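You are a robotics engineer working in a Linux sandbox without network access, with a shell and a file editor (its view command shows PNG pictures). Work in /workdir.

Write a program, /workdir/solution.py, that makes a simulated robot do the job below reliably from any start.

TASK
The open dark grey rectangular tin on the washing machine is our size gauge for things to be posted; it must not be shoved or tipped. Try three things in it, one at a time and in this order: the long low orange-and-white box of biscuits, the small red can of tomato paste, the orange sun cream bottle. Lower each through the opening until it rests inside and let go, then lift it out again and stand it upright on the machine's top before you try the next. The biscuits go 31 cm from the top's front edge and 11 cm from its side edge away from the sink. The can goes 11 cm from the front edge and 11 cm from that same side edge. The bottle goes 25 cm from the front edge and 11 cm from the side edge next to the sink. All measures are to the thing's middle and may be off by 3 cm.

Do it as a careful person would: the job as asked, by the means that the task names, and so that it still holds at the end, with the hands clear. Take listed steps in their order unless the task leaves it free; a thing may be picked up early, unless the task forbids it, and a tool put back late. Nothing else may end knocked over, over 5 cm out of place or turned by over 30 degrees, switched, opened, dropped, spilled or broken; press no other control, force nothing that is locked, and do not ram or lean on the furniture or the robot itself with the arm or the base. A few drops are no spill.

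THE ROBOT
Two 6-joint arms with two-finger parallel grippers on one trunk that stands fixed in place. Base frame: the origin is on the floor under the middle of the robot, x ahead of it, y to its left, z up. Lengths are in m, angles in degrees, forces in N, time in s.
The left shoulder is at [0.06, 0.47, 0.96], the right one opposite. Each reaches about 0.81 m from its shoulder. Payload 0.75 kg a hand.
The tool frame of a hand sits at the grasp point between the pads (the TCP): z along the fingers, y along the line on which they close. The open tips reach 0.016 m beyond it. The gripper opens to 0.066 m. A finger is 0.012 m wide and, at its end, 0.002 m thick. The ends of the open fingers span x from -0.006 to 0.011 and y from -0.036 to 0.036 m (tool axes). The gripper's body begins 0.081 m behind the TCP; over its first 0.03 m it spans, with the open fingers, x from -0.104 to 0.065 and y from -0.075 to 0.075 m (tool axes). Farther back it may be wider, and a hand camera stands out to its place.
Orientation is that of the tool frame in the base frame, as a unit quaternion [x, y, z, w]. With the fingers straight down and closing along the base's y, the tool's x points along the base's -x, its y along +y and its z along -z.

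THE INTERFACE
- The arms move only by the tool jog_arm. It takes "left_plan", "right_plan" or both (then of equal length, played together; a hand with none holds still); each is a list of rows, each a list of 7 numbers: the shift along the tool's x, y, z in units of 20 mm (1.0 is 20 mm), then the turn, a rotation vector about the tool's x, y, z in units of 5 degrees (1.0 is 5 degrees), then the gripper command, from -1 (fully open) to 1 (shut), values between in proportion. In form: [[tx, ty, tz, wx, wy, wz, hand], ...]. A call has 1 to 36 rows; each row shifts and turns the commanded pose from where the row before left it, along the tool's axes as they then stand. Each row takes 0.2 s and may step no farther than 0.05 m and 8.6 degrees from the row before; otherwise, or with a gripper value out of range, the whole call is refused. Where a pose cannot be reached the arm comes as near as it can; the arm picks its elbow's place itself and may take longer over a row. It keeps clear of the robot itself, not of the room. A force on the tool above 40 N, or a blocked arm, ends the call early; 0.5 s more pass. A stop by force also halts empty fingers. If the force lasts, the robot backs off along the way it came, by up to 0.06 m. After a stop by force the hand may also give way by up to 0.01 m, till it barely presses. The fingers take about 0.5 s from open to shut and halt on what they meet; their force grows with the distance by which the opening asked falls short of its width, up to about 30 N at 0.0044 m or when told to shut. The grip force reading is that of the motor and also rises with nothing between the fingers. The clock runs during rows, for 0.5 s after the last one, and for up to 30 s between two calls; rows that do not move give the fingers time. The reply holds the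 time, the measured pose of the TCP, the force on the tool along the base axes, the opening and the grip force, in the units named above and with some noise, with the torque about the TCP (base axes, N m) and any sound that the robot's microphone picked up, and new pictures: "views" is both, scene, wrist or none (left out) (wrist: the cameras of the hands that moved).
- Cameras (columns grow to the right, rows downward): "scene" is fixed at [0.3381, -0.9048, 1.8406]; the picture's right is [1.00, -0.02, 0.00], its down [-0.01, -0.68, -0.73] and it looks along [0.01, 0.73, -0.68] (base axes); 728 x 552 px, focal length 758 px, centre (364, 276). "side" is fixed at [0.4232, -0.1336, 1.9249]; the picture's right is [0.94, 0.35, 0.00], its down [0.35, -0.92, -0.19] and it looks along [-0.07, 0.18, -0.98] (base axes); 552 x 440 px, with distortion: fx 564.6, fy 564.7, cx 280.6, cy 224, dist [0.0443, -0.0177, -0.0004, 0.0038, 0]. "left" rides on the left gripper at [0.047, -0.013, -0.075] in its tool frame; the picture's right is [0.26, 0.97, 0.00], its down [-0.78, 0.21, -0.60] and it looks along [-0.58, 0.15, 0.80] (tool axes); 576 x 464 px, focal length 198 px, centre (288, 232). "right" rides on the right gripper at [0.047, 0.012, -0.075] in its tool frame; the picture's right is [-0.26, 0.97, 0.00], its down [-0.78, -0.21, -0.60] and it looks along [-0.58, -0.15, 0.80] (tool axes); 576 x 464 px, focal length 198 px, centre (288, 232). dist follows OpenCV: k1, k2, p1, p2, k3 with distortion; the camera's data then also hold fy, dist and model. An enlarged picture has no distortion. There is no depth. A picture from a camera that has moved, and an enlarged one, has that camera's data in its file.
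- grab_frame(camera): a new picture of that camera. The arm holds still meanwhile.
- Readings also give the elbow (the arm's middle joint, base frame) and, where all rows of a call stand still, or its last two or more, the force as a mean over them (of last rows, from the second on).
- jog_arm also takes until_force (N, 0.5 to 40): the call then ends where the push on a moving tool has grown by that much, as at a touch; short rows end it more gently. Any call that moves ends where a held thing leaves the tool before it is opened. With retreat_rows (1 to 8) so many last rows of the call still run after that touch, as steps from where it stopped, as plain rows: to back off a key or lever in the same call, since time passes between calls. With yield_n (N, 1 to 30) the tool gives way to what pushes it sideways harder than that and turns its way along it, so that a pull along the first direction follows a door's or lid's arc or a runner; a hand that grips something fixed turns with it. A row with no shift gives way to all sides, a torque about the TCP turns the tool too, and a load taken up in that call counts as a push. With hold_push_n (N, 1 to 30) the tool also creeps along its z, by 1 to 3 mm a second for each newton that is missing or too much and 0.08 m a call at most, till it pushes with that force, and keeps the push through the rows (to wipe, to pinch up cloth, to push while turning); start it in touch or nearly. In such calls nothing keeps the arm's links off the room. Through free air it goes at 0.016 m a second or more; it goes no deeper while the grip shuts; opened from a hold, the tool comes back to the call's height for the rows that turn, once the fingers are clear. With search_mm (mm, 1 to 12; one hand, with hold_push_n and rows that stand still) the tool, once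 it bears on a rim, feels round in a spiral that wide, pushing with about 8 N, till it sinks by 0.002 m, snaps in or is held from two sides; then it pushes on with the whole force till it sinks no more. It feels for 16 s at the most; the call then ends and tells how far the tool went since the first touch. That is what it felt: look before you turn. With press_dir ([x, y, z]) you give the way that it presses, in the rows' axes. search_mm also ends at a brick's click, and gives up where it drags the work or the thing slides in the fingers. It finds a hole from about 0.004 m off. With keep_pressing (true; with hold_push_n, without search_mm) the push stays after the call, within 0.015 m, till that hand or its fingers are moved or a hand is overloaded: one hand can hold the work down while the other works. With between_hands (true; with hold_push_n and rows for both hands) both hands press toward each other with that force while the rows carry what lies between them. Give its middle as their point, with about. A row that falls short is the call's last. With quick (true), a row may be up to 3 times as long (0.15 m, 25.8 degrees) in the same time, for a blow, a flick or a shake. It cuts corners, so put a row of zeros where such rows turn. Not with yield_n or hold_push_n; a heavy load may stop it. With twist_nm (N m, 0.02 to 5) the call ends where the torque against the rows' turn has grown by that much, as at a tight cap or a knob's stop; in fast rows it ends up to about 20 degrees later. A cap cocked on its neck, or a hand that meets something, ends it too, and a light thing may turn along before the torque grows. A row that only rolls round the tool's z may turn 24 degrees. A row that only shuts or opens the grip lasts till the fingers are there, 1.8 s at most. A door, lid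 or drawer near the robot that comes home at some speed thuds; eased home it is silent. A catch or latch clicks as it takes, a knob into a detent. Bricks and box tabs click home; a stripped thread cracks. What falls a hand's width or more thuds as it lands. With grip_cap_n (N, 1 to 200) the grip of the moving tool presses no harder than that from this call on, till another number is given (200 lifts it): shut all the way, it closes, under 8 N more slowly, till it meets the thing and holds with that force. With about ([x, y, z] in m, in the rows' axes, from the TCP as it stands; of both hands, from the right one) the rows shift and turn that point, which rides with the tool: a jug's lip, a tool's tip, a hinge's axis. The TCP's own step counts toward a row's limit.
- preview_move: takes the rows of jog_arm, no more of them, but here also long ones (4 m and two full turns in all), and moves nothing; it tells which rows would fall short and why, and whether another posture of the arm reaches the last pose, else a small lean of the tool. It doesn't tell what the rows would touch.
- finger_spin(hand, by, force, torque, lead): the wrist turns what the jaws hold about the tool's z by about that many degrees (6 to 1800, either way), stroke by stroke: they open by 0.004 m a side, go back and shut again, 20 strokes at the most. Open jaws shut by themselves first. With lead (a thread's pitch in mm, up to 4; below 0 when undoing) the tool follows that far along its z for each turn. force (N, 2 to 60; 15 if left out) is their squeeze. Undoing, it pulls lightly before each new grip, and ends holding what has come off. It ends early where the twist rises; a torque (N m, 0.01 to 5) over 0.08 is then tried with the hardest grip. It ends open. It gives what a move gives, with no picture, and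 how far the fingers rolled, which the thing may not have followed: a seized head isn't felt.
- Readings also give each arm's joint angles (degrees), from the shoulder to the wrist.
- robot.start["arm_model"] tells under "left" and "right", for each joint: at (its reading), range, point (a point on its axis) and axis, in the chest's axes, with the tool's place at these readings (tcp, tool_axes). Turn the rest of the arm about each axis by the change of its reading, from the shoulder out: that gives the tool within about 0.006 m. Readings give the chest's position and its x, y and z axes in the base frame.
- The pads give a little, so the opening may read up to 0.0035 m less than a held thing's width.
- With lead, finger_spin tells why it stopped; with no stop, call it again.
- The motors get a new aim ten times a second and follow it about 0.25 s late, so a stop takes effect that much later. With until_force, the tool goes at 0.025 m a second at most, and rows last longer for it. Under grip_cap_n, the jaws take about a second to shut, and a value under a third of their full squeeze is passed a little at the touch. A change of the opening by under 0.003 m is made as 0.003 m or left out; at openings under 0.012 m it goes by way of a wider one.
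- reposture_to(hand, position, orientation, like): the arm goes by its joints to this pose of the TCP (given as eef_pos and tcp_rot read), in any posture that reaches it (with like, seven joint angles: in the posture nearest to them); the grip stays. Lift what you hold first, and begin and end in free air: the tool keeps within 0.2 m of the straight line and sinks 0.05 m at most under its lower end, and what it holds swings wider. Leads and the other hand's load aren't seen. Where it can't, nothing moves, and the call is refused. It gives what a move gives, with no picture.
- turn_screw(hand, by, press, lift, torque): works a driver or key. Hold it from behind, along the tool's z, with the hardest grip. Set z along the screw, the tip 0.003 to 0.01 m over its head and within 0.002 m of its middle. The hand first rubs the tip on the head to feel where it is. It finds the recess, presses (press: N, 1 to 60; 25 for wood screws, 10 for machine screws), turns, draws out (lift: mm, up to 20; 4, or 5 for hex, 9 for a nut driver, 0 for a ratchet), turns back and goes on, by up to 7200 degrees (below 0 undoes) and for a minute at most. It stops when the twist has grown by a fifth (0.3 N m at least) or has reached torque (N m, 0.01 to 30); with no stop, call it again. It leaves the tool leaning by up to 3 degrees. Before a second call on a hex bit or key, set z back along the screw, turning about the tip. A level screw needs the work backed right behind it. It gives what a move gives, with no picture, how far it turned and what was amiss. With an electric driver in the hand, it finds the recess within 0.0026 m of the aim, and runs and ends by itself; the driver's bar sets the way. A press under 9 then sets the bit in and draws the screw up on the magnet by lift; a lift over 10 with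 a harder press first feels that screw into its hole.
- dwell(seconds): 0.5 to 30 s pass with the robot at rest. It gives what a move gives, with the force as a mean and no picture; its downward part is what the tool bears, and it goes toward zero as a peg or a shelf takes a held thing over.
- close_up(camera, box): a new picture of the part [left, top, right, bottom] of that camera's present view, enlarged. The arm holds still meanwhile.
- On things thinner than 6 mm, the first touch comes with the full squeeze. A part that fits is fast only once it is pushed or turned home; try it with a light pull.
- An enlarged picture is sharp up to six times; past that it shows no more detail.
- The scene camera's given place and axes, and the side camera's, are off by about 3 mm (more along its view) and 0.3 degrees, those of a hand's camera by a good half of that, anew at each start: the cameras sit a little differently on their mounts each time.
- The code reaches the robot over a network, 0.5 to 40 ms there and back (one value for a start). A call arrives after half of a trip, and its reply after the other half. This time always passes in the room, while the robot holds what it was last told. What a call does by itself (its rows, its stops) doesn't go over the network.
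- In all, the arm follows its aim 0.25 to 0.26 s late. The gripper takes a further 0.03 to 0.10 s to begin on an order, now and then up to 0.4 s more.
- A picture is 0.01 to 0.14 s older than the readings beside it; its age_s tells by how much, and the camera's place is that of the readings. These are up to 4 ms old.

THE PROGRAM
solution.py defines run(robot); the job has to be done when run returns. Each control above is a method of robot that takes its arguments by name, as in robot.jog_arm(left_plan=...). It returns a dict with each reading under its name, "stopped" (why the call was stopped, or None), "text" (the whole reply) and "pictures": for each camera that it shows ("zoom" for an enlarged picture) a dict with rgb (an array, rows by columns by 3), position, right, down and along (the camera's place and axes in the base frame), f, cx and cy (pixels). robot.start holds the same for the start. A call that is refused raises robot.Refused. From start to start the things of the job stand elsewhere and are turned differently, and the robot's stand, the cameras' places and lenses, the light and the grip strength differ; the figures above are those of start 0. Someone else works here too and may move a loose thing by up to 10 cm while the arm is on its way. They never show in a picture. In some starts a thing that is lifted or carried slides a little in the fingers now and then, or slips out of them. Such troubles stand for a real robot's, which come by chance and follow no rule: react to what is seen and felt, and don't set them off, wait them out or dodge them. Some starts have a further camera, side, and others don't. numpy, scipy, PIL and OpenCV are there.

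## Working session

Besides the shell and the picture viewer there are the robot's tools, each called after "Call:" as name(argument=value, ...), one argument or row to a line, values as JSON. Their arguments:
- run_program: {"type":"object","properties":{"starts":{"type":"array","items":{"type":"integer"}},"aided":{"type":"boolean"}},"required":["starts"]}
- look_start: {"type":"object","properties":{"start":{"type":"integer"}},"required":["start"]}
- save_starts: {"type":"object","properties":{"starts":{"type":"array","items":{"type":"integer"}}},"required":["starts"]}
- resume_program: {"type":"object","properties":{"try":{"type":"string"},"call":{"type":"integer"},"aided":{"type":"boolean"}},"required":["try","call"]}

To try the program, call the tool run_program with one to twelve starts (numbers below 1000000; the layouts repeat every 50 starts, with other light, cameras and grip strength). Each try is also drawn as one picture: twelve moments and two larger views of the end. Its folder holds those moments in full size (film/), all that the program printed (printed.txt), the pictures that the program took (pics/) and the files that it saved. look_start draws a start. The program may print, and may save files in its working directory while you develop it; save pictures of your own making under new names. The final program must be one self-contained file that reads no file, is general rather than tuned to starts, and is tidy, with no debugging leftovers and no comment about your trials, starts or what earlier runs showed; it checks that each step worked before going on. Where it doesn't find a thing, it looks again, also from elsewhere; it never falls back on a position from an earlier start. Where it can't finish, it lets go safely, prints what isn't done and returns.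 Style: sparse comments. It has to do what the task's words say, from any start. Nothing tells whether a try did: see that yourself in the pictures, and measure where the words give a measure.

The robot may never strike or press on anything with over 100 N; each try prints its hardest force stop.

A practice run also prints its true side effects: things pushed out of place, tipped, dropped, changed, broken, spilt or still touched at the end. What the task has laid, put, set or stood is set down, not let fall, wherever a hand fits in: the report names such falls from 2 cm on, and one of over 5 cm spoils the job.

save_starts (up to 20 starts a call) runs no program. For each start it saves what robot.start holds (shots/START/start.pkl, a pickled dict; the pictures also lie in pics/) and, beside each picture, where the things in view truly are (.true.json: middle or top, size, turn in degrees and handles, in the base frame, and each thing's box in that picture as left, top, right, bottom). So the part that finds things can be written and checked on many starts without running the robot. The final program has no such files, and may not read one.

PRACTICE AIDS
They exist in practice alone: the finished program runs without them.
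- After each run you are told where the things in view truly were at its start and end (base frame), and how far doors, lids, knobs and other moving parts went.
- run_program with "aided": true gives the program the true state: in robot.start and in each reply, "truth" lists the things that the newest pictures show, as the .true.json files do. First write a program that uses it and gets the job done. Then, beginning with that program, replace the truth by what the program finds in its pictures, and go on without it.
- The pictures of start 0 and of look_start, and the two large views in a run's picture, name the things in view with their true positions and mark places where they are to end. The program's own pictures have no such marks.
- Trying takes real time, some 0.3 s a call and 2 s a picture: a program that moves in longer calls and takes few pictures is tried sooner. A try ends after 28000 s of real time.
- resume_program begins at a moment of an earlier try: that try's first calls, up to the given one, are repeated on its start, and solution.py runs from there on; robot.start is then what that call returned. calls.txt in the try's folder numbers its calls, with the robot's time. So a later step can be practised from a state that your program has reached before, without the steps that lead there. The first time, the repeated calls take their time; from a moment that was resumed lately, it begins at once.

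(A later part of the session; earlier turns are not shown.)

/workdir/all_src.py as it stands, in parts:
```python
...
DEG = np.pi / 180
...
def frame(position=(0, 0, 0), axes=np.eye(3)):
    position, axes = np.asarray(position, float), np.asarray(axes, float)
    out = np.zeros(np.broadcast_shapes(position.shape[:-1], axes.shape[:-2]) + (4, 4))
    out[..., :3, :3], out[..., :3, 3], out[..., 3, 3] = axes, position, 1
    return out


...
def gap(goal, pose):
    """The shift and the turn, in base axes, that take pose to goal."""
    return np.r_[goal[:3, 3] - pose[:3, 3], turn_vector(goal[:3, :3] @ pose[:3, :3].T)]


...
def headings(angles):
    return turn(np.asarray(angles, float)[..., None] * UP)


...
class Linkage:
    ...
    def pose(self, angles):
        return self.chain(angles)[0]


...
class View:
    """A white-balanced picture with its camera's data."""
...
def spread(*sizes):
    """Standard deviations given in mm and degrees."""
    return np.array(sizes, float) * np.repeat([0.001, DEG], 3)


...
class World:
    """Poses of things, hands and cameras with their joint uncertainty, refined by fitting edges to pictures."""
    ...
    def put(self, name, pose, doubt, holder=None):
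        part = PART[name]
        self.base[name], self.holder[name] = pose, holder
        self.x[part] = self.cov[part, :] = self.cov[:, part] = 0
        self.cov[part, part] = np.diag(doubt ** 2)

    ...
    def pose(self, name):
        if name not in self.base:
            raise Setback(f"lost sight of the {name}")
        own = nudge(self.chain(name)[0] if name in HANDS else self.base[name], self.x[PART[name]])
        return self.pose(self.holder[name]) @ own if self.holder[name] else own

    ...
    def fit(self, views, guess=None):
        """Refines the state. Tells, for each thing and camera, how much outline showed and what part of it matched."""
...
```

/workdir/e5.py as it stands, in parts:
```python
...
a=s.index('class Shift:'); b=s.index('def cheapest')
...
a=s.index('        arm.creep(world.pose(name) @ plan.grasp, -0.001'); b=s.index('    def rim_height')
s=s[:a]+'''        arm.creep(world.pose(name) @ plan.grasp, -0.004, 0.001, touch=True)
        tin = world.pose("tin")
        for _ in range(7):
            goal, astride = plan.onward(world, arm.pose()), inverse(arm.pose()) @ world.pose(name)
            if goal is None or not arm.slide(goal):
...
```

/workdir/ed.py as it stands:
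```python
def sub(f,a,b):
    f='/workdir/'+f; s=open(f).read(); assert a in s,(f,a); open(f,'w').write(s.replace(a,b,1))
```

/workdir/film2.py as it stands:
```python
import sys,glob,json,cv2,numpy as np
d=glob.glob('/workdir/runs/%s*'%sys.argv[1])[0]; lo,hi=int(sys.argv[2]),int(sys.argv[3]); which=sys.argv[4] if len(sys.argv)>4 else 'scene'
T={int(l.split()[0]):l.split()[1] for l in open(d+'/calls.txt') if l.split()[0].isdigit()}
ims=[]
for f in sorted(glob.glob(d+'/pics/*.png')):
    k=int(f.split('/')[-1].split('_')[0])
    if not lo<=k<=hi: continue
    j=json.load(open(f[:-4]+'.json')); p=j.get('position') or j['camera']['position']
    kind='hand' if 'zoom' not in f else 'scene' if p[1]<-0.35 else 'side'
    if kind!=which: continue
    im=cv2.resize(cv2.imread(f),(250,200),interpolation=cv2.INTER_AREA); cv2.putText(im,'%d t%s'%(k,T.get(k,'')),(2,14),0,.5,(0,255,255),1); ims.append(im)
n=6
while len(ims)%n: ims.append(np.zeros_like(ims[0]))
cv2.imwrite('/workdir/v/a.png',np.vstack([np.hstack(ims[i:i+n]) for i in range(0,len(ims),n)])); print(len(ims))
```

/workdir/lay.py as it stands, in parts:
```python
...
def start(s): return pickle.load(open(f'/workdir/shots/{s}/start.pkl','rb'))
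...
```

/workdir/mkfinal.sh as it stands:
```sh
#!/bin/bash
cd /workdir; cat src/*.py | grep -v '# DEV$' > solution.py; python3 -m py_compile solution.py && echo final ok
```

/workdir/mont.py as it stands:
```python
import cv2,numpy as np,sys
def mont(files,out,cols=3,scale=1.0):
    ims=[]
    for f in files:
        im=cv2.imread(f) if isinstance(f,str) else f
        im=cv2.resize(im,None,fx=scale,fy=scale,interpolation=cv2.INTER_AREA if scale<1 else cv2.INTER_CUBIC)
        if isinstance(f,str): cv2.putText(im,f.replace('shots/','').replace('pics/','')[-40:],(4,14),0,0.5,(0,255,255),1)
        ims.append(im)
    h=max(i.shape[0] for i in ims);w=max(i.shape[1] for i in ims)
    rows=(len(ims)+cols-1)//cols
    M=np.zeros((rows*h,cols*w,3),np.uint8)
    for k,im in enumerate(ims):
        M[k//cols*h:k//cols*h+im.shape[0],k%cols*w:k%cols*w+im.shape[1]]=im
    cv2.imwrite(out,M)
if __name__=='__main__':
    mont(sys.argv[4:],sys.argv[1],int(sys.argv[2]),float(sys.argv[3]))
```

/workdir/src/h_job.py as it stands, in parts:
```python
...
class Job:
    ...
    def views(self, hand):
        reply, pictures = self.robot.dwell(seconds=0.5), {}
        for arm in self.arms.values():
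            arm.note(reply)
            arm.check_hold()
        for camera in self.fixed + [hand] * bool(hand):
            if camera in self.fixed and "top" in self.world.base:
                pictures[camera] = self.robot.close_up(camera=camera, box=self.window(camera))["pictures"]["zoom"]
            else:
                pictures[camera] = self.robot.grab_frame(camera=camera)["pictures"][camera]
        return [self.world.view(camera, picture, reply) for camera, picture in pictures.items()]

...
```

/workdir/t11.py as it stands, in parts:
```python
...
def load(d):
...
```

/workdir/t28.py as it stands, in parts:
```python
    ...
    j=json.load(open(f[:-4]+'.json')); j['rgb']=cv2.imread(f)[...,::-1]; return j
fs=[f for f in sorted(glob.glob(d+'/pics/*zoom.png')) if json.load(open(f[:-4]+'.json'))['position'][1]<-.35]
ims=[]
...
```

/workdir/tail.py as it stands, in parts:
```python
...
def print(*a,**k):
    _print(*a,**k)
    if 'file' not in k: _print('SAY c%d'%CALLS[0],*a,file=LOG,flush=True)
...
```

```bash
cd /workdir && sed -n "136,156p" runs/032_start55/log.txt | sed -E 's/\| (top|bis|can|coc)[^|]*//g' | cut -c1-230; grep -h 'G\[' runs/032_start55/log.txt runs/031_start55/log.txt | sed -E 's/.*(LOOK [0-9]+).*(G\[[^]]*\]).*\| (...)\*.*/\1 \2 \3/' | tr '\n' ';' | cut -c1-5000
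```

```text
    c139 t656.4 l n1 tcp [431.1 -81.3 863.2] lag [-3.4 -2.5  2.6 -0.   0.3 -0.1] str 0.583 w 66.0 gf 0 F 8 q 58.9 42.1 tau -2.9 2.1 P 8
    c140 t657.1 l n1 tcp [431.5 -81.4 856.2] lag [-3.  -3.1  2.7 -0.2  0.2 -0.1] str 0.582 w 66.0 gf 0 F 7 q 59.5 42.5 tau -3.0 2.1 P 9
    c141 t657.8 l n1 tcp [431.6 -80.2 851.4] lag [-2.7 -2.5  1.8 -0.3  0.3  0.1] str 0.581 w 66.0 gf 0 F 8 q 59.6 43.2 tau -2.1 1.9 P 5
    c142 t658.5 l n1 tcp [431.9 -81.  848.9] lag [-2.1 -2.9  1.3 -0.4  0.3  0. ] str 0.581 w 66.0 gf 0 F 8 q 59.6 43.5 tau -2.3 1.9 P 6
  crept to 0.3 (0.0) in 4, off [ 0.7 -0.3 -0.  -0.3 -0.   0. ]
    c143 t660.6 l n7 tcp [432.1 -80.6 848.5] lag [-1.9 -2.5  0.9  0.   0.2 -0.2] str 0.581 w 44.2 gf 29 F 7 q 59.9 43.1 tau -3.3 1.1 P 9
  creep from 0.0 to 25.0
    c144 t661.6 l n1 tcp [432.2 -81.2 853.4] lag [ -4.3   2.5 -30.2   2.6   1.5  -0.2] str 0.583 w 44.2 gf 29 F 12 q 59.9 42.1 tau 4.0 -3.1 P -24
    c145 t662.3 l n1 tcp [432.1 -80.8 866.5] lag [ -4.3   2.4 -40.5   2.9   1.7  -0.3] str 0.586 w 44.2 gf 29 F 13 q 58.9 41.3 tau 6.1 -2.0 P -32
    c146 t663.1 l n1 tcp [432.6 -80.5 875.1] lag [ -3.8   2.5 -42.2   3.3   2.   -0.5] str 0.586 w 44.2 gf 29 F 11 q 58.6 40.3 tau 6.4 -3.0 P -34
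  crept to 25.8 (25.0) in 3, off [ 0.5  0.   0.7  0.5  0.4 -0.2]
LOOK 17 c150 t664.1 cpu 0.3 left [ 0.2 -0.   0.1 -0.1  0.   0. ] 11/0.84  G[al 1 lev 15 roll 3.3 pitch 48.0] | tin 19/0.95 e(-4 -8 -0 0.5d) | bot* 15/0.92 e(-4 -9 -0 tilt 90/90) 
     clear -56.1 true tin [0.476, 0.064, 0.87] -33.0
ADAPT bottle tin 12.9>6.5 [-37.6 -10.4]
   !! call 151 stopped in row 8 (left hand): the held thing left the tool; the commanded pose is now the measured one ['heard: thud']
    c151 t667.4 l n53 tcp [ 435.1  -84.5 1012.5] lag [0. 0. 0. 0. 0. 0.] str 0.598 w 0.0 gf 22 F 20 q 51.5 29.8 tau -1.0 -1.7 P -4
SAY c151 Starting afresh with the bottle: the bottle slipped out of the fingers.
    c152 t668.7 l n3 tcp [ 435.4  -84.6 1015.6] lag [ 0.3 -0.1  3.1 -0.2 -0.1  0.2] str 0.598 w 12.0 gf 0 F 25 q 51.5 29.3 tau -1.4 -2.1 P -2
    c154 t682.8 l n61 tcp [ 125.5  226.8 1151.3] lag [ 0.8 -1.6  1.3 -0.5 -0.9 -0.1] str 0.460 w 12.0 gf 0 F 16 q -18.8 92.3 tau 3.3 1.4 P -5
LOOK 18 c157 t683.8 cpu 4.5 side   | tin 20/0.99 e(-4 -8 -0 0.3d) | bot 15/0.78 e(-5 -8 0) 
     clear 100.0 true tin [0.476, 0.064, 0.87] -33.0
LOOK 9 G[al 8 lev 12 roll 0.1 pitch 75.4] bot;LOOK 10 G[al 8 lev 11 roll -0.1 pitch 75.4] bot;LOOK 11 G[al 9 lev 11 roll 0.0 pitch 75.4] bot;LOOK 12 G[al 9 lev 11 roll -0.1 pitch 75.1] bot;LOOK 17 G[al 1 lev 15 roll 3.3 pitch 48.0] bot;LOOK 24 G[al 1 lev 16 roll 0.3 pitch 45.1] bot;LOOK 25 G[al 1 lev 18 roll 0.4 pitch 44.2] bot;LOOK 26 G[al 1 lev 19 roll 0.1 pitch 43.7] bot;LOOK 27 G[al 1 lev 19 roll 0.3 pitch 44.2] bot;LOOK 32 G[al 1 lev 22 roll -0.3 pitch 16.8] bot;LOOK 33 G[al 0 lev 26 roll 0.5 pitch 19.1] bot;LOOK 34 G[al 0 lev 31 roll 0.3 pitch 18.6] bot;LOOK 35 G[al 0 lev 31 roll 0.2 pitch 18.8] bot;LOOK 36 G[al 0 lev 36 roll 0.6 pitch 17.6] bot;LOOK 37 G[al 1 lev 37 roll 0.8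 pitch 16.2] bot;LOOK 42 G[al 2 lev 18 roll -0.0 pitch 33.5] bot;LOOK 43 G[al 3 lev 18 roll -0.2 pitch 34.0] bot;LOOK 44 G[al 2 lev 18 roll 0.0 pitch 33.7] bot;LOOK 45 G[al 2 lev 18 roll 0.2 pitch 33.8] bot;LOOK 46 G[al 2 lev 18 roll 0.5 pitch 34.9] bot;LOOK 6 G[al 5 lev 20 roll 0.2 pitch -0.8] bis;LOOK 7 G[al 6 lev 20 roll -2.8 pitch 0.4] bis;LOOK 8 G[al 5 lev 21 roll -4.2 pitch 1.2] bis;LOOK 9 G[al 5 lev 21 roll -4.3 pitch 1.3] bis;LOOK 10 G[al 6 lev 20 roll -4.2 pitch 0.8] bis;LOOK 11 G[al 6 lev 20 roll -2.0 pitch -0.3] bis;LOOK 12 G[al 6 lev 19 roll -0.3 pitch -1.7] bis;LOOK 17 G[al 2 lev 5 roll -2.2 pitch 7.7] bis;LOOK 18 G[al 2 lev 6 roll -6.2 pitch 8.2] bis;LOOK 19 G[al 2 lev 6 roll -5.4 pitch 7.9] bis;LOOK 20 G[al 3 lev 6 roll -7.7 pitch 7.7] bis;LOOK 21 G[al 2 lev 6 roll -5.9 pitch 7.2] bis;LOOK 26 G[al 2 lev 17 roll -0.9 pitch 3.1] can;LOOK 27 G[al 2 lev 17 roll -1.2 pitch 3.7] can;LOOK 28 G[al 1 lev 17 roll -1.4 pitch 2.7] can;LOOK 29 G[al 1 lev 17 roll -1.2 pitch 3.0] can;LOOK 35 G[al 1 lev 20 roll 0.7 pitch 20.7] can;LOOK 36 G[al 1 lev 21 roll 1.6 pitch 20.7] can;LOOK 37 G[al 2 lev 21 roll 1.3 pitch 20.6] can;LOOK 38 G[al 1 lev 20 roll 0.7 pitch 20.4] can;LOOK 39 G[al 1 lev 20 roll -0.0 pitch 20.2] can;LOOK 40 G[al 0 lev 20 roll 0.0 pitch 19.6] can;LOOK 45 G[al 1 lev 13 roll -2.8 pitch 7.4] can;LOOK 46 G[al 1 lev 13 roll -2.1 pitch 7.7] can;LOOK 47 G[al 1 lev 13 roll -2.2 pitch 7.2] can;LOOK 48 G[al 1 lev 14 roll -2.4 pitch 6.9] can;LOOK 49 G[al 1 lev 14 roll -2.0 pitch 7.2] can;LOOK 54 G[al 1 lev 20 roll -1.0 pitch 35.6] bot;LOOK 55 G[al 2 lev 21 roll -1.3 pitch 36.6] bot;LOOK 56 G[al 3 lev 21 roll -1.5 pitch 37.0] bot;LOOK 57 G[al 3 lev 21 roll -1.7 pitch 36.9] bot;LOOK 58 G[al 3 lev 21 roll -1.4 pitch 36.7] bot;LOOK 59 G[al 4 lev 21 roll -0.8 pitch 35.5]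 bot;LOOK 64 G[al 2 lev 17 roll -0.2 pitch 33.3] bot;LOOK 65 G[al 2 lev 17 roll -0.2 pitch 33.7] bot;LOOK 66 G[al 2 lev 19 roll -0.1 pitch 33.8] bot;LOOK 67 G[al 6 lev 19 roll 1.3 pitch 29.8] bot;LOOK 68 G[al 6 lev 19 roll 1.4 pitch 29.7] bot;
```

```bash
cd /workdir && ./mkfinal.sh; awk 'length>120' solution.py | wc -l; md5sum solution.py; cp solution.py final_033.py
```

```text
final ok
0
48c487726f5a518d81766ffa91857191  solution.py
```

Call:
run_program(
  starts=[70,71,74,77,78,79,81,82,84,87,88,89],
)

```text
start 70: the program ran to its end; ended at 522 s after 511 calls; force stops 6, the hardest at 40 N; side effects: none; picture: runs/033_start70/film.png
truly, at the start (base frame, m): box of biscuits middle [0.46, 0.299, 0.857], turned -90.0 degrees; dark box top [0.412, 0.037, 0.824], turned 15.0 degrees; washer top top [0.554, 0.074, 0.82], turned 180.0 degrees; tin middle [0.582, -0.139, 0.855], turned -50.0 degrees; sun cream bottle middle [0.361, -0.137, 0.895], turned 59.0 degrees; biscuit tin middle [0.412, 0.037, 0.87], turned 15.0 degrees; washing machine programme dial middle [0.298, 0.059, 0.724], turned to 0.0 degrees (shut 0.0, open 315.0); washing machine soap drawer middle [0.373, 0.252, 0.714], slid to 0.0 (shut 0.0, open 0.15); washing machine no-spin key middle [0.308, -0.094, 0.695], slid to -0.0 (shut 0.0, open 0.003); washing machine start key middle [0.308, -0.13, 0.695], slid to -0.0 (shut 0.0, open 0.003); washing machine cold wash key middle [0.308, -0.058, 0.695], slid to -0.0 (shut 0.0, open 0.003)
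truly, at the end (base frame, m): box of biscuits middle [0.618, 0.255, 0.857], turned 174.0 degrees; dark box top [0.412, 0.037, 0.824], turned 15.0 degrees; washer top top [0.554, 0.074, 0.82], turned 180.0 degrees; tin middle [0.424, 0.254, 0.855], turned 25.0 degrees; sun cream bottle middle [0.563, -0.108, 0.895], turned 54.0 degrees
truly, parts that move: washing machine programme dial turns from 0 (shut) to 315 (open) degrees: 0 at the start, 0 to 0 on the way, 0 at the end; washing machine soap drawer slides from 0 (shut) to 150 (open) mm: 0 at the start, 0 to 0 on the way, 0 at the end; washing machine no-spin key slides from 0 (shut) to 3 (open) mm: -0 at the start, -0 to -0 on the way, -0 at the end; washing machine start key slides from 0 (shut) to 3 (open) mm: -0 at the start, -0 to -0 on the way, -0 at the end; washing machine cold wash key slides from 0 (shut) to 3 (open) mm: -0 at the start, -0 to -0 on the way, -0 at the end; drinking water tap lever turns from 0 (shut) to 80 (open) degrees: 0 at the start, 0 to 0 on the way, 0 at the end; washer water valve turns from 0 (shut) to 90 (open) degrees: 90 at the start, 90 to 90 on the way, 90 at the end
All three were tried in the tin and stand at their places.

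start 71: the program ran to its end; ended at 796 s after 766 calls; force stops 0; side effects: none; picture: runs/033_start71/film.png
truly, at the start (base frame, m): box of biscuits middle [0.55, 0.239, 0.857], turned -90.0 degrees; dark box top [0.491, 0.029, 0.824], turned 171.0 degrees; washer top top [0.554, 0.074, 0.82], turned 180.0 degrees; tin middle [0.544, -0.128, 0.855], turned 20.0 degrees; sun cream bottle middle [0.437, -0.148, 0.895], turned -118.0 degrees; biscuit tin middle [0.491, 0.029, 0.87], turned 171.0 degrees; washing machine programme dial middle [0.298, 0.059, 0.724], turned to 0.0 degrees (shut 0.0, open 315.0); washing machine soap drawer middle [0.373, 0.252, 0.714], slid to 0.0 (shut 0.0, open 0.15); washing machine no-spin key middle [0.308, -0.094, 0.695], slid to -0.0 (shut 0.0, open 0.003); washing machine cold wash key middle [0.308, -0.058, 0.695], slid to -0.0 (shut 0.0, open 0.003); washing machine start key middle [0.308, -0.13, 0.695], slid to -0.0 (shut 0.0, open 0.003); washing machine power key middle [0.308, -0.166, 0.695], slid to -0.0 (shut 0.0, open 0.003)
truly, at the end (base frame, m): box of biscuits middle [0.627, 0.257, 0.857], turned -22.0 degrees; dark box top [0.495, 0.028, 0.824], turned 171.0 degrees; washer top top [0.554, 0.074, 0.82], turned 180.0 degrees; tin middle [0.425, 0.254, 0.855], turned 81.0 degrees; sun cream bottle middle [0.563, -0.107, 0.895], turned -100.0 degrees
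truly, parts that move: washing machine programme dial turns from 0 (shut) to 315 (open) degrees: 0 at the start, 0 to 0 on the way, 0 at the end; washing machine soap drawer slides from 0 (shut) to 150 (open) mm: 0 at the start, 0 to 0 on the way, 0 at the end; washing machine no-spin key slides from 0 (shut) to 3 (open) mm: -0 at the start, -0 to -0 on the way, -0 at the end; washing machine cold wash key slides from 0 (shut) to 3 (open) mm: -0 at the start, -0 to -0 on the way, -0 at the end; washing machine start key slides from 0 (shut) to 3 (open) mm: -0 at the start, -0 to -0 on the way, -0 at the end; washing machine power key slides from 0 (shut) to 3 (open) mm: -0 at the start, -0 to -0 on the way, -0 at the end; drinking water tap lever turns from 0 (shut) to 80 (open) degrees: 0 at the start, 0 to 0 on the way, 0 at the end; washer water valve turns from 0 (shut) to 90 (open) degrees: 90 at the start, 90 to 90 on the way, 90 at the end
Starting afresh with the can: the can slipped out of the fingers.
All three were tried in the tin and stand at their places.

start 74: the program ran to its end; ended at 671 s after 652 calls; force stops 0; side effects: none; picture: runs/033_start74/film.png
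truly, at the start (base frame, m): box of biscuits middle [0.455, 0.334, 0.857], turned -90.0 degrees; dark box top [0.418, 0.078, 0.824], turned 92.0 degrees; washer top top [0.504, 0.125, 0.82], turned -180.0 degrees; tin middle [0.542, -0.14, 0.855], turned -55.0 degrees; sun cream bottle middle [0.312, -0.114, 0.895], turned -95.0 degrees; biscuit tin middle [0.418, 0.078, 0.87], turned 92.0 degrees; drinking water tap lever middle [0.535, -0.37, 0.926], turned to 0.0 degrees (shut 0.0, open 80.0); washing machine soap drawer middle [0.323, 0.302, 0.714], slid to 0.0 (shut 0.0, open 0.15); washing machine programme dial middle [0.248, 0.11, 0.724], turned to 0.0 degrees (shut 0.0, open 315.0)
truly, at the end (base frame, m): box of biscuits middle [0.575, 0.303, 0.857], turned 163.0 degrees; dark box top [0.418, 0.078, 0.824], turned 92.0 degrees; washer top top [0.504, 0.125, 0.82], turned -180.0 degrees; tin middle [0.376, 0.306, 0.855], turned -85.0 degrees; sun cream bottle middle [0.51, -0.055, 0.895], turned -84.0 degrees; biscuit tin middle [0.418, 0.078, 0.87], turned 92.0 degrees
truly, parts that move: drinking water tap lever turns from 0 (shut) to 80 (open) degrees: 0 at the start, 0 to 0 on the way, 0 at the end; washing machine soap drawer slides from 0 (shut) to 150 (open) mm: 0 at the start, 0 to 0 on the way, 0 at the end; washing machine programme dial turns from 0 (shut) to 315 (open) degrees: 0 at the start, 0 to 0 on the way, 0 at the end; washing machine no-spin key slides from 0 (shut) to 3 (open) mm: -0 at the start, -0 to -0 on the way, -0 at the end; washing machine cold wash key slides from 0 (shut) to 3 (open) mm: -0 at the start, -0 to -0 on the way, -0 at the end; washing machine start key slides from 0 (shut) to 3 (open) mm: -0 at the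 start, -0 to -0 on the way, -0 at the end; washing machine power key slides from 0 (shut) to 3 (open) mm: -0 at the start, -0 to -0 on the way, -0 at the end; washer water valve turns from 0 (shut) to 90 (open) degrees: 90 at the start, 90 to 90 on the way, 90 at the end
Starting afresh with the can: the can slipped out of the fingers.
All three were tried in the tin and stand at their places.

start 77: the program ran to its end; ended at 678 s after 627 calls; force stops 0; side effects: none; picture: runs/033_start77/film.png
truly, at the start (base frame, m): box of biscuits middle [0.513, 0.308, 0.857], turned -90.0 degrees; dark box top [0.409, 0.031, 0.824], turned -98.0 degrees; washer top top [0.504, 0.074, 0.82], turned -180.0 degrees; tin middle [0.584, -0.185, 0.855], turned -80.0 degrees; sun cream bottle middle [0.342, -0.118, 0.895], turned 26.0 degrees; biscuit tin middle [0.409, 0.031, 0.87], turned -98.0 degrees; washing machine programme dial middle [0.248, 0.059, 0.724], turned to 0.0 degrees (shut 0.0, open 315.0); washing machine cold wash key middle [0.258, -0.058, 0.695], slid to -0.0 (shut 0.0, open 0.003); washing machine no-spin key middle [0.258, -0.094, 0.695], slid to -0.0 (shut 0.0, open 0.003); washing machine start key middle [0.258, -0.13, 0.695], slid to -0.0 (shut 0.0, open 0.003); washing machine power key middle [0.258, -0.166, 0.695], slid to -0.0 (shut 0.0, open 0.003)
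truly, at the end (base frame, m): box of biscuits middle [0.573, 0.26, 0.857], turned -157.0 degrees; dark box top [0.395, 0.033, 0.824], turned -97.0 degrees; washer top top [0.504, 0.074, 0.82], turned -180.0 degrees; tin middle [0.377, 0.26, 0.855], turned -13.0 degrees; sun cream bottle middle [0.516, -0.103, 0.895], turned 8.0 degrees; biscuit tin middle [0.395, 0.033, 0.87], turned -97.0 degrees
truly, parts that move: washing machine programme dial turns from 0 (shut) to 315 (open) degrees: 0 at the start, 0 to 0 on the way, 0 at the end; washing machine cold wash key slides from 0 (shut) to 3 (open) mm: -0 at the start, -0 to -0 on the way, -0 at the end; washing machine no-spin key slides from 0 (shut) to 3 (open) mm: -0 at the start, -0 to -0 on the way, -0 at the end; washing machine start key slides from 0 (shut) to 3 (open) mm: -0 at the start, -0 to -0 on the way, -0 at the end; washing machine power key slides from 0 (shut) to 3 (open) mm: -0 at the start, -0 to -0 on the way, -0 at the end; washing machine soap drawer slides from 0 (shut) to 150 (open) mm: 0 at the start, 0 to 0 on the way, 0 at the end; washer water valve turns from 0 (shut) to 90 (open) degrees: 90 at the start, 90 to 90 on the way, 90 at the end; drinking water tap lever turns from 0 (shut) to 80 (open) degrees: 0 at the start, 0 to 0 on the way, 0 at the end
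Starting afresh with the biscuits: the biscuits slipped out of the fingers.
Standing the bottle aside for a better grasp.
All three were tried in the tin and stand at their places.

start 78: the program ran to its end; ended at 608 s after 596 calls; force stops 2, the hardest at 40 N; side effects: none; picture: runs/033_start78/film.png
truly, at the start (base frame, m): box of biscuits middle [0.553, 0.229, 0.857], turned -90.0 degrees; dark box top [0.396, 0.105, 0.824], turned -40.0 degrees; washer top top [0.554, 0.074, 0.82], turned 180.0 degrees; tin middle [0.569, -0.064, 0.855], turned -76.0 degrees; sun cream bottle middle [0.5, -0.188, 0.895], turned 17.0 degrees; biscuit tin middle [0.396, 0.105, 0.87], turned -40.0 degrees; washing machine programme dial middle [0.298, 0.059, 0.724], turned to 0.0 degrees (shut 0.0, open 315.0); washing machine cold wash key middle [0.308, -0.058, 0.695], slid to -0.0 (shut 0.0, open 0.003); washing machine no-spin key middle [0.308, -0.094, 0.695], slid to -0.0 (shut 0.0, open 0.003); washing machine start key middle [0.308, -0.13, 0.695], slid to -0.0 (shut 0.0, open 0.003); washing machine power key middle [0.308, -0.166, 0.695], slid to -0.0 (shut 0.0, open 0.003)
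truly, at the end (base frame, m): box of biscuits middle [0.619, 0.257, 0.857], turned 127.0 degrees; dark box top [0.396, 0.105, 0.824], turned -40.0 degrees; washer top top [0.554, 0.074, 0.82], turned 180.0 degrees; tin middle [0.424, 0.254, 0.855], turned -36.0 degrees; sun cream bottle middle [0.563, -0.101, 0.895], turned 115.0 degrees; biscuit tin middle [0.396, 0.105, 0.87], turned -40.0 degrees
truly, parts that move: washing machine programme dial turns from 0 (shut) to 315 (open) degrees: 0 at the start, 0 to 0 on the way, 0 at the end; washing machine cold wash key slides from 0 (shut) to 3 (open) mm: -0 at the start, -0 to -0 on the way, -0 at the end; washing machine no-spin key slides from 0 (shut) to 3 (open) mm: -0 at the start, -0 to -0 on the way, -0 at the end; washing machine start key slides from 0 (shut) to 3 (open) mm: -0 at the start, -0 to -0 on the way, -0 at the end; washing machine power key slides from 0 (shut) to 3 (open) mm: -0 at the start, -0 to -0 on the way, -0 at the end; washing machine soap drawer slides from 0 (shut) to 150 (open) mm: 0 at the start, 0 to 0 on the way, 0 at the end; washer water valve turns from 0 (shut) to 90 (open) degrees: 90 at the start, 90 to 90 on the way, 90 at the end; drinking water tap lever turns from 0 (shut) to 80 (open) degrees: 0 at the start, 0 to 0 on the way, 0 at the end
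All three were tried in the tin and stand at their places.

start 79: the program ran to its end; ended at 598 s after 584 calls; force stops 10, the hardest at 40 N; side effects: none; picture: runs/033_start79/film.png
truly, at the start (base frame, m): box of biscuits middle [0.501, 0.246, 0.857], turned -90.0 degrees; dark box top [0.454, 0.037, 0.824], turned -50.0 degrees; washer top top [0.504, 0.074, 0.82], turned -180.0 degrees; tin middle [0.434, -0.165, 0.855], turned -74.0 degrees; sun cream bottle middle [0.341, -0.164, 0.895], turned 129.0 degrees; biscuit tin middle [0.454, 0.037, 0.87], turned -50.0 degrees; washing machine no-spin key middle [0.258, -0.094, 0.695], slid to -0.0 (shut 0.0, open 0.003); washing machine programme dial middle [0.248, 0.059, 0.724], turned to 0.0 degrees (shut 0.0, open 315.0); drinking water tap lever middle [0.535, -0.42, 0.926], turned to 0.0 degrees (shut 0.0, open 80.0)
truly, at the end (base frame, m): box of biscuits middle [0.574, 0.256, 0.857], turned -41.0 degrees; dark box top [0.454, 0.037, 0.824], turned -50.0 degrees; washer top top [0.504, 0.074, 0.82], turned -180.0 degrees; tin middle [0.373, 0.254, 0.855], turned -23.0 degrees; sun cream bottle middle [0.516, -0.105, 0.895], turned -166.0 degrees
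truly, parts that move: washing machine no-spin key slides from 0 (shut) to 3 (open) mm: -0 at the start, -0 to -0 on the way, -0 at the end; washing machine programme dial turns from 0 (shut) to 315 (open) degrees: 0 at the start, 0 to 0 on the way, 0 at the end; drinking water tap lever turns from 0 (shut) to 80 (open) degrees: 0 at the start, 0 to 0 on the way, 0 at the end; washing machine soap drawer slides from 0 (shut) to 150 (open) mm: 0 at the start, 0 to 0 on the way, 0 at the end; washer water valve turns from 0 (shut) to 90 (open) degrees: 90 at the start, 90 to 90 on the way, 90 at the end
All three were tried in the tin and stand at their places.

start 81: the program ran to its end; ended at 501 s after 519 calls; force stops 8, the hardest at 40 N; side effects: none; picture: runs/033_start81/film.png
truly, at the start (base frame, m): box of biscuits middle [0.451, 0.278, 0.857], turned -90.0 degrees; dark box top [0.409, 0.024, 0.824], turned 87.0 degrees; washer top top [0.504, 0.074, 0.82], turned 180.0 degrees; tin middle [0.553, -0.104, 0.855], turned -149.0 degrees; sun cream bottle middle [0.321, -0.119, 0.895], turned 172.0 degrees; biscuit tin middle [0.409, 0.024, 0.87], turned 87.0 degrees; washing machine soap drawer middle [0.323, 0.252, 0.714], slid to 0.0 (shut 0.0, open 0.15); washing machine programme dial middle [0.248, 0.059, 0.724], turned to 0.0 degrees (shut 0.0, open 315.0); washing machine no-spin key middle [0.258, -0.094, 0.695], slid to -0.0 (shut 0.0, open 0.003); washing machine cold wash key middle [0.258, -0.058, 0.695], slid to -0.0 (shut 0.0, open 0.003); washing machine start key middle [0.258, -0.13, 0.695], slid to -0.0 (shut 0.0, open 0.003); washing machine power key middle [0.258, -0.166, 0.695], slid to -0.0 (shut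 0.0, open 0.003)
truly, at the end (base frame, m): box of biscuits middle [0.576, 0.257, 0.857], turned -36.0 degrees; dark box top [0.409, 0.024, 0.824], turned 87.0 degrees; washer top top [0.504, 0.074, 0.82], turned 180.0 degrees; tin middle [0.376, 0.254, 0.855], turned 123.0 degrees; sun cream bottle middle [0.513, -0.107, 0.895], turned 167.0 degrees
truly, parts that move: washing machine soap drawer slides from 0 (shut) to 150 (open) mm: 0 at the start, 0 to 0 on the way, 0 at the end; washing machine programme dial turns from 0 (shut) to 315 (open) degrees: 0 at the start, 0 to 0 on the way, 0 at the end; washing machine no-spin key slides from 0 (shut) to 3 (open) mm: -0 at the start, -0 to -0 on the way, -0 at the end; washing machine cold wash key slides from 0 (shut) to 3 (open) mm: -0 at the start, -0 to -0 on the way, -0 at the end; washing machine start key slides from 0 (shut) to 3 (open) mm: -0 at the start, -0 to -0 on the way, -0 at the end; washing machine power key slides from 0 (shut) to 3 (open) mm: -0 at the start, -0 to -0 on the way, -0 at the end; washer water valve turns from 0 (shut) to 90 (open) degrees: 90 at the start, 90 to 90 on the way, 90 at the end; drinking water tap lever turns from 0 (shut) to 80 (open) degrees: 0 at the start, 0 to 0 on the way, 0 at the end
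All three were tried in the tin and stand at their places.

start 82: the program ran to its end; ended at 657 s after 530 calls; force stops 7, the hardest at 40 N; side effects: none; picture: runs/033_start82/film.png
truly, at the start (base frame, m): box of biscuits middle [0.447, 0.194, 0.857], turned -90.0 degrees; dark box top [0.4, -0.017, 0.824], turned 68.0 degrees; washer top top [0.504, 0.024, 0.82], turned 180.0 degrees; tin middle [0.539, -0.196, 0.855], turned 33.0 degrees; sun cream bottle middle [0.298, -0.223, 0.895], turned 20.0 degrees; biscuit tin middle [0.4, -0.017, 0.87], turned 68.0 degrees; washing machine programme dial middle [0.248, 0.009, 0.724], turned to 0.0 degrees (shut 0.0, open 315.0); washing machine soap drawer middle [0.323, 0.202, 0.714], slid to 0.0 (shut 0.0, open 0.15); washing machine cold wash key middle [0.258, -0.108, 0.695], slid to -0.0 (shut 0.0, open 0.003); washing machine no-spin key middle [0.258, -0.144, 0.695], slid to -0.0 (shut 0.0, open 0.003); washing machine start key middle [0.258, -0.18, 0.695], slid to -0.0 (shut 0.0, open 0.003); washing machine power key middle [0.258, -0.216, 0.695], slid to -0.0 (shut 0.0, open 0.003)
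truly, at the end (base frame, m): box of biscuits middle [0.572, 0.203, 0.857], turned -56.0 degrees; dark box top [0.4, -0.018, 0.824], turned 68.0 degrees; washer top top [0.504, 0.024, 0.82], turned 180.0 degrees; tin middle [0.374, 0.203, 0.855], turned 62.0 degrees; sun cream bottle middle [0.508, -0.157, 0.895], turned 0.0 degrees; biscuit tin middle [0.4, -0.018, 0.87], turned 68.0 degrees
truly, parts that move: washing machine programme dial turns from 0 (shut) to 315 (open) degrees: 0 at the start, 0 to 0 on the way, 0 at the end; washing machine soap drawer slides from 0 (shut) to 150 (open) mm: 0 at the start, 0 to 0 on the way, 0 at the end; washing machine cold wash key slides from 0 (shut) to 3 (open) mm: -0 at the start, -0 to -0 on the way, -0 at the end; washing machine no-spin key slides from 0 (shut) to 3 (open) mm: -0 at the start, -0 to -0 on the way, -0 at the end; washing machine start key slides from 0 (shut) to 3 (open) mm: -0 at the start, -0 to -0 on the way, -0 at the end; washing machine power key slides from 0 (shut) to 3 (open) mm: -0 at the start, -0 to -0 on the way, -0 at the end; drinking water tap lever turns from 0 (shut) to 80 (open) degrees: 0 at the start, 0 to 0 on the way, 0 at the end
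Starting afresh with the can: things stand otherwise than planned for.
All three were tried in the tin and stand at their places.

start 84: the program ran to its end; ended at 598 s after 580 calls; force stops 2, the hardest at 40 N; side effects: none; picture: runs/033_start84/film.png
truly, at the start (base frame, m): box of biscuits middle [0.373, 0.114, 0.857], turned -90.0 degrees; dark box top [0.504, 0.034, 0.824], turned -99.0 degrees; washer top top [0.504, 0.074, 0.82], turned -180.0 degrees; tin middle [0.504, -0.18, 0.855], turned -168.0 degrees; sun cream bottle middle [0.323, -0.176, 0.895], turned 158.0 degrees; biscuit tin middle [0.504, 0.034, 0.87], turned -99.0 degrees; washing machine no-spin key middle [0.258, -0.094, 0.695], slid to -0.0 (shut 0.0, open 0.003); washing machine programme dial middle [0.248, 0.059, 0.724], turned to 0.0 degrees (shut 0.0, open 315.0); washing machine cold wash key middle [0.258, -0.058, 0.695], slid to -0.0 (shut 0.0, open 0.003); washing machine start key middle [0.258, -0.13, 0.695], slid to -0.0 (shut 0.0, open 0.003); washing machine power key middle [0.258, -0.166, 0.695], slid to -0.0 (shut 0.0, open 0.003); washing machine soap drawer middle [0.323, 0.252, 0.714], slid to 0.0 (shut 0.0, open 0.15)
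truly, at the end (base frame, m): box of biscuits middle [0.574, 0.263, 0.857], turned -20.0 degrees; dark box top [0.504, 0.034, 0.824], turned -99.0 degrees; washer top top [0.504, 0.074, 0.82], turned -180.0 degrees; tin middle [0.375, 0.26, 0.855], turned 8.0 degrees; sun cream bottle middle [0.514, -0.102, 0.895], turned -150.0 degrees
truly, parts that move: washing machine no-spin key slides from 0 (shut) to 3 (open) mm: -0 at the start, -0 to -0 on the way, -0 at the end; washing machine programme dial turns from 0 (shut) to 315 (open) degrees: 0 at the start, 0 to 0 on the way, 0 at the end; washing machine cold wash key slides from 0 (shut) to 3 (open) mm: -0 at the start, -0 to -0 on the way, -0 at the end; washing machine start key slides from 0 (shut) to 3 (open) mm: -0 at the start, -0 to -0 on the way, -0 at the end; washing machine power key slides from 0 (shut) to 3 (open) mm: -0 at the start, -0 to -0 on the way, -0 at the end; washing machine soap drawer slides from 0 (shut) to 150 (open) mm: 0 at the start, 0 to 0 on the way, 0 at the end; washer water valve turns from 0 (shut) to 90 (open) degrees: 90 at the start, 90 to 90 on the way, 90 at the end; drinking water tap lever turns from 0 (shut) to 80 (open) degrees: 0 at the start, 0 to 0 on the way, 0 at the end
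All three were tried in the tin and stand at their places.

start 87: the program ran to its end; ended at 517 s after 509 calls; force stops 1, the hardest at 40 N; side effects: none; picture: runs/033_start87/film.png
truly, at the start (base frame, m): box of biscuits middle [0.406, 0.324, 0.857], turned -90.0 degrees; dark box top [0.439, 0.063, 0.824], turned -2.0 degrees; washer top top [0.504, 0.125, 0.82], turned -180.0 degrees; tin middle [0.575, -0.039, 0.855], turned -114.0 degrees; sun cream bottle middle [0.348, -0.063, 0.895], turned -93.0 degrees; biscuit tin middle [0.439, 0.063, 0.87], turned -2.0 degrees; washing machine soap drawer middle [0.323, 0.302, 0.714], slid to 0.0 (shut 0.0, open 0.15); washing machine programme dial middle [0.248, 0.11, 0.724], turned to 0.0 degrees (shut 0.0, open 315.0)
truly, at the end (base frame, m): box of biscuits middle [0.57, 0.302, 0.857], turned -3.0 degrees; dark box top [0.439, 0.062, 0.824], turned -1.0 degrees; washer top top [0.504, 0.125, 0.82], turned -180.0 degrees; tin middle [0.373, 0.305, 0.855], turned -79.0 degrees; sun cream bottle middle [0.513, -0.055, 0.895], turned -115.0 degrees
truly, parts that move: washing machine soap drawer slides from 0 (shut) to 150 (open) mm: 0 at the start, 0 to 0 on the way, 0 at the end; washing machine programme dial turns from 0 (shut) to 315 (open) degrees: 0 at the start, 0 to 0 on the way, 0 at the end; washing machine cold wash key slides from 0 (shut) to 3 (open) mm: -0 at the start, -0 to -0 on the way, -0 at the end; washing machine no-spin key slides from 0 (shut) to 3 (open) mm: -0 at the start, -0 to -0 on the way, -0 at the end; washing machine start key slides from 0 (shut) to 3 (open) mm: -0 at the start, -0 to -0 on the way, -0 at the end; washing machine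 power key slides from 0 (shut) to 3 (open) mm: -0 at the start, -0 to -0 on the way, -0 at the end; drinking water tap lever turns from 0 (shut) to 80 (open) degrees: 0 at the start, 0 to 0 on the way, 0 at the end; washer water valve turns from 0 (shut) to 90 (open) degrees: 90 at the start, 90 to 90 on the way, 90 at the end
All three were tried in the tin and stand at their places.

start 88: the program ran to its end; ended at 554 s after 587 calls; force stops 5, the hardest at 40 N; side effects: none; picture: runs/033_start88/film.png
truly, at the start (base frame, m): box of biscuits middle [0.42, 0.268, 0.857], turned -90.0 degrees; dark box top [0.416, 0.073, 0.824], turned 19.0 degrees; washer top top [0.504, 0.074, 0.82], turned 180.0 degrees; tin middle [0.579, -0.142, 0.855], turned -67.0 degrees; sun cream bottle middle [0.341, -0.166, 0.895], turned 120.0 degrees; biscuit tin middle [0.416, 0.073, 0.87], turned 19.0 degrees; washing machine soap drawer middle [0.323, 0.252, 0.714], slid to 0.0 (shut 0.0, open 0.15); washing machine programme dial middle [0.248, 0.059, 0.724], turned to 0.0 degrees (shut 0.0, open 315.0); washing machine cold wash key middle [0.258, -0.058, 0.695], slid to -0.0 (shut 0.0, open 0.003); washing machine start key middle [0.258, -0.13, 0.695], slid to -0.0 (shut 0.0, open 0.003); washing machine power key middle [0.258, -0.166, 0.695], slid to -0.0 (shut 0.0, open 0.003)
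truly, at the end (base frame, m): box of biscuits middle [0.573, 0.252, 0.857], turned -5.0 degrees; dark box top [0.416, 0.072, 0.824], turned 19.0 degrees; washer top top [0.504, 0.074, 0.82], turned 180.0 degrees; tin middle [0.374, 0.252, 0.855], turned -141.0 degrees; sun cream bottle middle [0.512, -0.107, 0.895], turned 100.0 degrees; biscuit tin middle [0.416, 0.072, 0.87], turned 19.0 degrees
truly, parts that move: washing machine soap drawer slides from 0 (shut) to 150 (open) mm: 0 at the start, 0 to 0 on the way, 0 at the end; washing machine programme dial turns from 0 (shut) to 315 (open) degrees: 0 at the start, 0 to 0 on the way, 0 at the end; washing machine cold wash key slides from 0 (shut) to 3 (open) mm: -0 at the start, -0 to -0 on the way, -0 at the end; washing machine start key slides from 0 (shut) to 3 (open) mm: -0 at the start, -0 to -0 on the way, -0 at the end; washing machine power key slides from 0 (shut) to 3 (open) mm: -0 at the start, -0 to -0 on the way, -0 at the end; drinking water tap lever turns from 0 (shut) to 80 (open) degrees: 0 at the start, 0 to 0 on the way, 0 at the end; washing machine no-spin key slides from 0 (shut) to 3 (open) mm: -0 at the start, -0 to -0 on the way, -0 at the end; washer water valve turns from 0 (shut) to 90 (open) degrees: 90 at the start, 90 to 90 on the way, 90 at the end
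Starting afresh with the biscuits: things stand otherwise than planned for.
All three were tried in the tin and stand at their places.

start 89: the program ran to its end; ended at 498 s after 496 calls; force stops 0; side effects: none; picture: runs/033_start89/film.png
truly, at the start (base frame, m): box of biscuits middle [0.341, 0.249, 0.857], turned -90.0 degrees; dark box top [0.389, 0.007, 0.824], turned -170.0 degrees; washer top top [0.504, 0.074, 0.82], turned -180.0 degrees; tin middle [0.508, -0.174, 0.855], turned -125.0 degrees; sun cream bottle middle [0.287, -0.122, 0.895], turned 34.0 degrees; biscuit tin middle [0.389, 0.007, 0.87], turned -170.0 degrees; washing machine programme dial middle [0.248, 0.059, 0.724], turned to 0.0 degrees (shut 0.0, open 315.0); washing machine soap drawer middle [0.323, 0.252, 0.714], slid to 0.0 (shut 0.0, open 0.15); washing machine no-spin key middle [0.258, -0.094, 0.695], slid to -0.0 (shut 0.0, open 0.003); washing machine start key middle [0.258, -0.13, 0.695], slid to -0.0 (shut 0.0, open 0.003); washing machine cold wash key middle [0.258, -0.058, 0.695], slid to -0.0 (shut 0.0, open 0.003); washing machine power key middle [0.258, -0.166, 0.695], slid to -0.0 (shut 0.0, open 0.003)
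truly, at the end (base frame, m): box of biscuits middle [0.572, 0.256, 0.857], turned -56.0 degrees; dark box top [0.389, 0.007, 0.824], turned -170.0 degrees; washer top top [0.504, 0.074, 0.82], turned -180.0 degrees; tin middle [0.375, 0.254, 0.855], turned 85.0 degrees; sun cream bottle middle [0.512, -0.102, 0.895], turned 18.0 degrees; biscuit tin middle [0.389, 0.007, 0.87], turned -170.0 degrees
truly, parts that move: washing machine programme dial turns from 0 (shut) to 315 (open) degrees: 0 at the start, 0 to 0 on the way, 0 at the end; washing machine soap drawer slides from 0 (shut) to 150 (open) mm: 0 at the start, 0 to 0 on the way, 0 at the end; washing machine no-spin key slides from 0 (shut) to 3 (open) mm: -0 at the start, -0 to -0 on the way, -0 at the end; washing machine start key slides from 0 (shut) to 3 (open) mm: -0 at the start, -0 to -0 on the way, -0 at the end; washing machine cold wash key slides from 0 (shut) to 3 (open) mm: -0 at the start, -0 to -0 on the way, -0 at the end; washing machine power key slides from 0 (shut) to 3 (open) mm: -0 at the start, -0 to -0 on the way, -0 at the end; drinking water tap lever turns from 0 (shut) to 80 (open) degrees: 0 at the start, 0 to 0 on the way, 0 at the end
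All three were tried in the tin and stand at their places.
```

```bash
cd /workdir && cat > track.py <<'EOF'
"""track.py RUN x y yaw : shift of the tin in the scene zooms"""
from dev import *
import glob,json,sys,pickle
d=glob.glob('/workdir/runs/%s*'%sys.argv[1])[0]; x,y,yaw=map(float,sys.argv[2:5])
st=pickle.load(open(glob.glob('/workdir/shots/*/start.pkl')[0],'rb'))
C=[l.split() for l in open(d+'/calls.txt') if l.split()[-1]=='close_up']
fs=sorted(glob.glob(d+'/pics/*zoom.png')); P=frame((x,y,.87),headings(yaw*DEG)); first=None; last=None
for f,c in zip(fs,C):
    j=json.load(open(f[:-4]+'.json'))
    if j['position'][1]>-.35: continue
    j['rgb']=cv2.imread(f)[...,::-1]; w=World(st); v=View('scene',j); w.put('scene',v.given,spread(*[.01]*6)); w.put('tin',P,spread(6,6,.03,.02,.02,3))
    s=w.fit([v]).get('tin',(0,0)); Q=w.pose('tin')
    if s[1]>.6: P=Q
    if first is None: first=last=Q
    if s[1]>.55 and (np.abs(gap(Q,last))>spread(2,2,9,9,9,1.5)).any():
        print(f[-12:-9],'call',c[0],'t',c[1],np.round(gap(Q,first)[[0,1,5]]*(1e3,1e3,1/DEG),1),'%.2f'%s[1]); last=Q
EOF
export OMP_NUM_THREADS=1; python3 track.py 033_start77 .409 .031 -98; python3 film2.py 033_start77 30 260
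```

```text
Traceback (most recent call last):
  File "/workdir/film2.py", line 14, in <module>
    cv2.imwrite('/workdir/v/a.png',np.vstack([np.hstack(ims[i:i+n]) for i in range(0,len(ims),n)])); print(len(ims))
                                   ~~~~~~~~~^^^^^^^^^^^^^^^^^^^^^^^^^^^^^^^^^^^^^^^^^^^^^^^^^^^^^^
ValueError: need at least one array to concatenate
```

View /workdir/v/a.png

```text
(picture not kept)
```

```bash
cd /workdir && python3 - <<'EOF'
from ed import sub
sub('film2.py',"'scene' if p[1]<-0.35 else 'side'","'scene' if np.allclose(p,json.load(open(d+'/pics/000_scene.json'))['position'],atol=.002) else 'side'")
sub('film2.py',"'%d t%s'%(k,T.get(k,''))","'%d'%k")
sub('track.py',"if j['position'][1]>-.35: continue","if not np.allclose(j['position'],json.load(open(d+'/pics/000_scene.json'))['position'],atol=.002): continue")
EOF
export OMP_NUM_THREADS=1; python3 track.py 033_start77 .409 .031 -98; echo 71; python3 track.py 033_start71 .491 .029 171
```

```text
085 call 71 t 121.0 [ 2.5 -0.7  3. ] 0.64
093 call 78 t 125.0 [-0.1 -0.4  0.1] 0.68
166 call 145 t 187.4 [-8.5  1.1 -0.2] 0.99
207 call 181 t 266.8 [-11.2   1.3   0.1] 0.61
218 call 192 t 275.6 [-15.2   2.5  -0.2] 0.60
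373 call 339 t 427.6 [-13.2   2.    2.1] 0.68
392 call 358 t 441.3 [-14.6   2.4   0.5] 0.72
71
335 call 302 t 334.2 [ 4.2 -1.4  0.4] 1.00
```

```bash
cd /workdir && python3 film2.py 033_start77 100 250 scene; cp v/a.png v/b.png; python3 film2.py 033_start77 100 250 hand; python3 -c "
import cv2,numpy as np
cv2.imwrite('v/a.png',np.vstack([cv2.imread('v/b.png'),cv2.imread('v/a.png')]))"; sed -n 125,146p runs/033_start77/calls.txt | tr '\n' ';'
```

```text
18
18
125 159.5 s close_up;126 159.6 s close_up;127 159.6 s grab_frame;128 161.4 s jog_arm;129 162.1 s jog_arm;130 162.8 s jog_arm;131 163.8 s jog_arm;132 166.1 s jog_arm;133 167.2 s jog_arm;134 167.9 s jog_arm;135 168.9 s dwell;136 168.9 s close_up;137 169.0 s close_up;138 169.0 s grab_frame;139 170.2 s jog_arm;140 171.7 s jog_arm;141 173.0 s jog_arm;142 180.8 s jog_arm;143 186.4 s jog_arm;144 187.4 s dwell;145 187.4 s close_up;146 187.4 s close_up;
```

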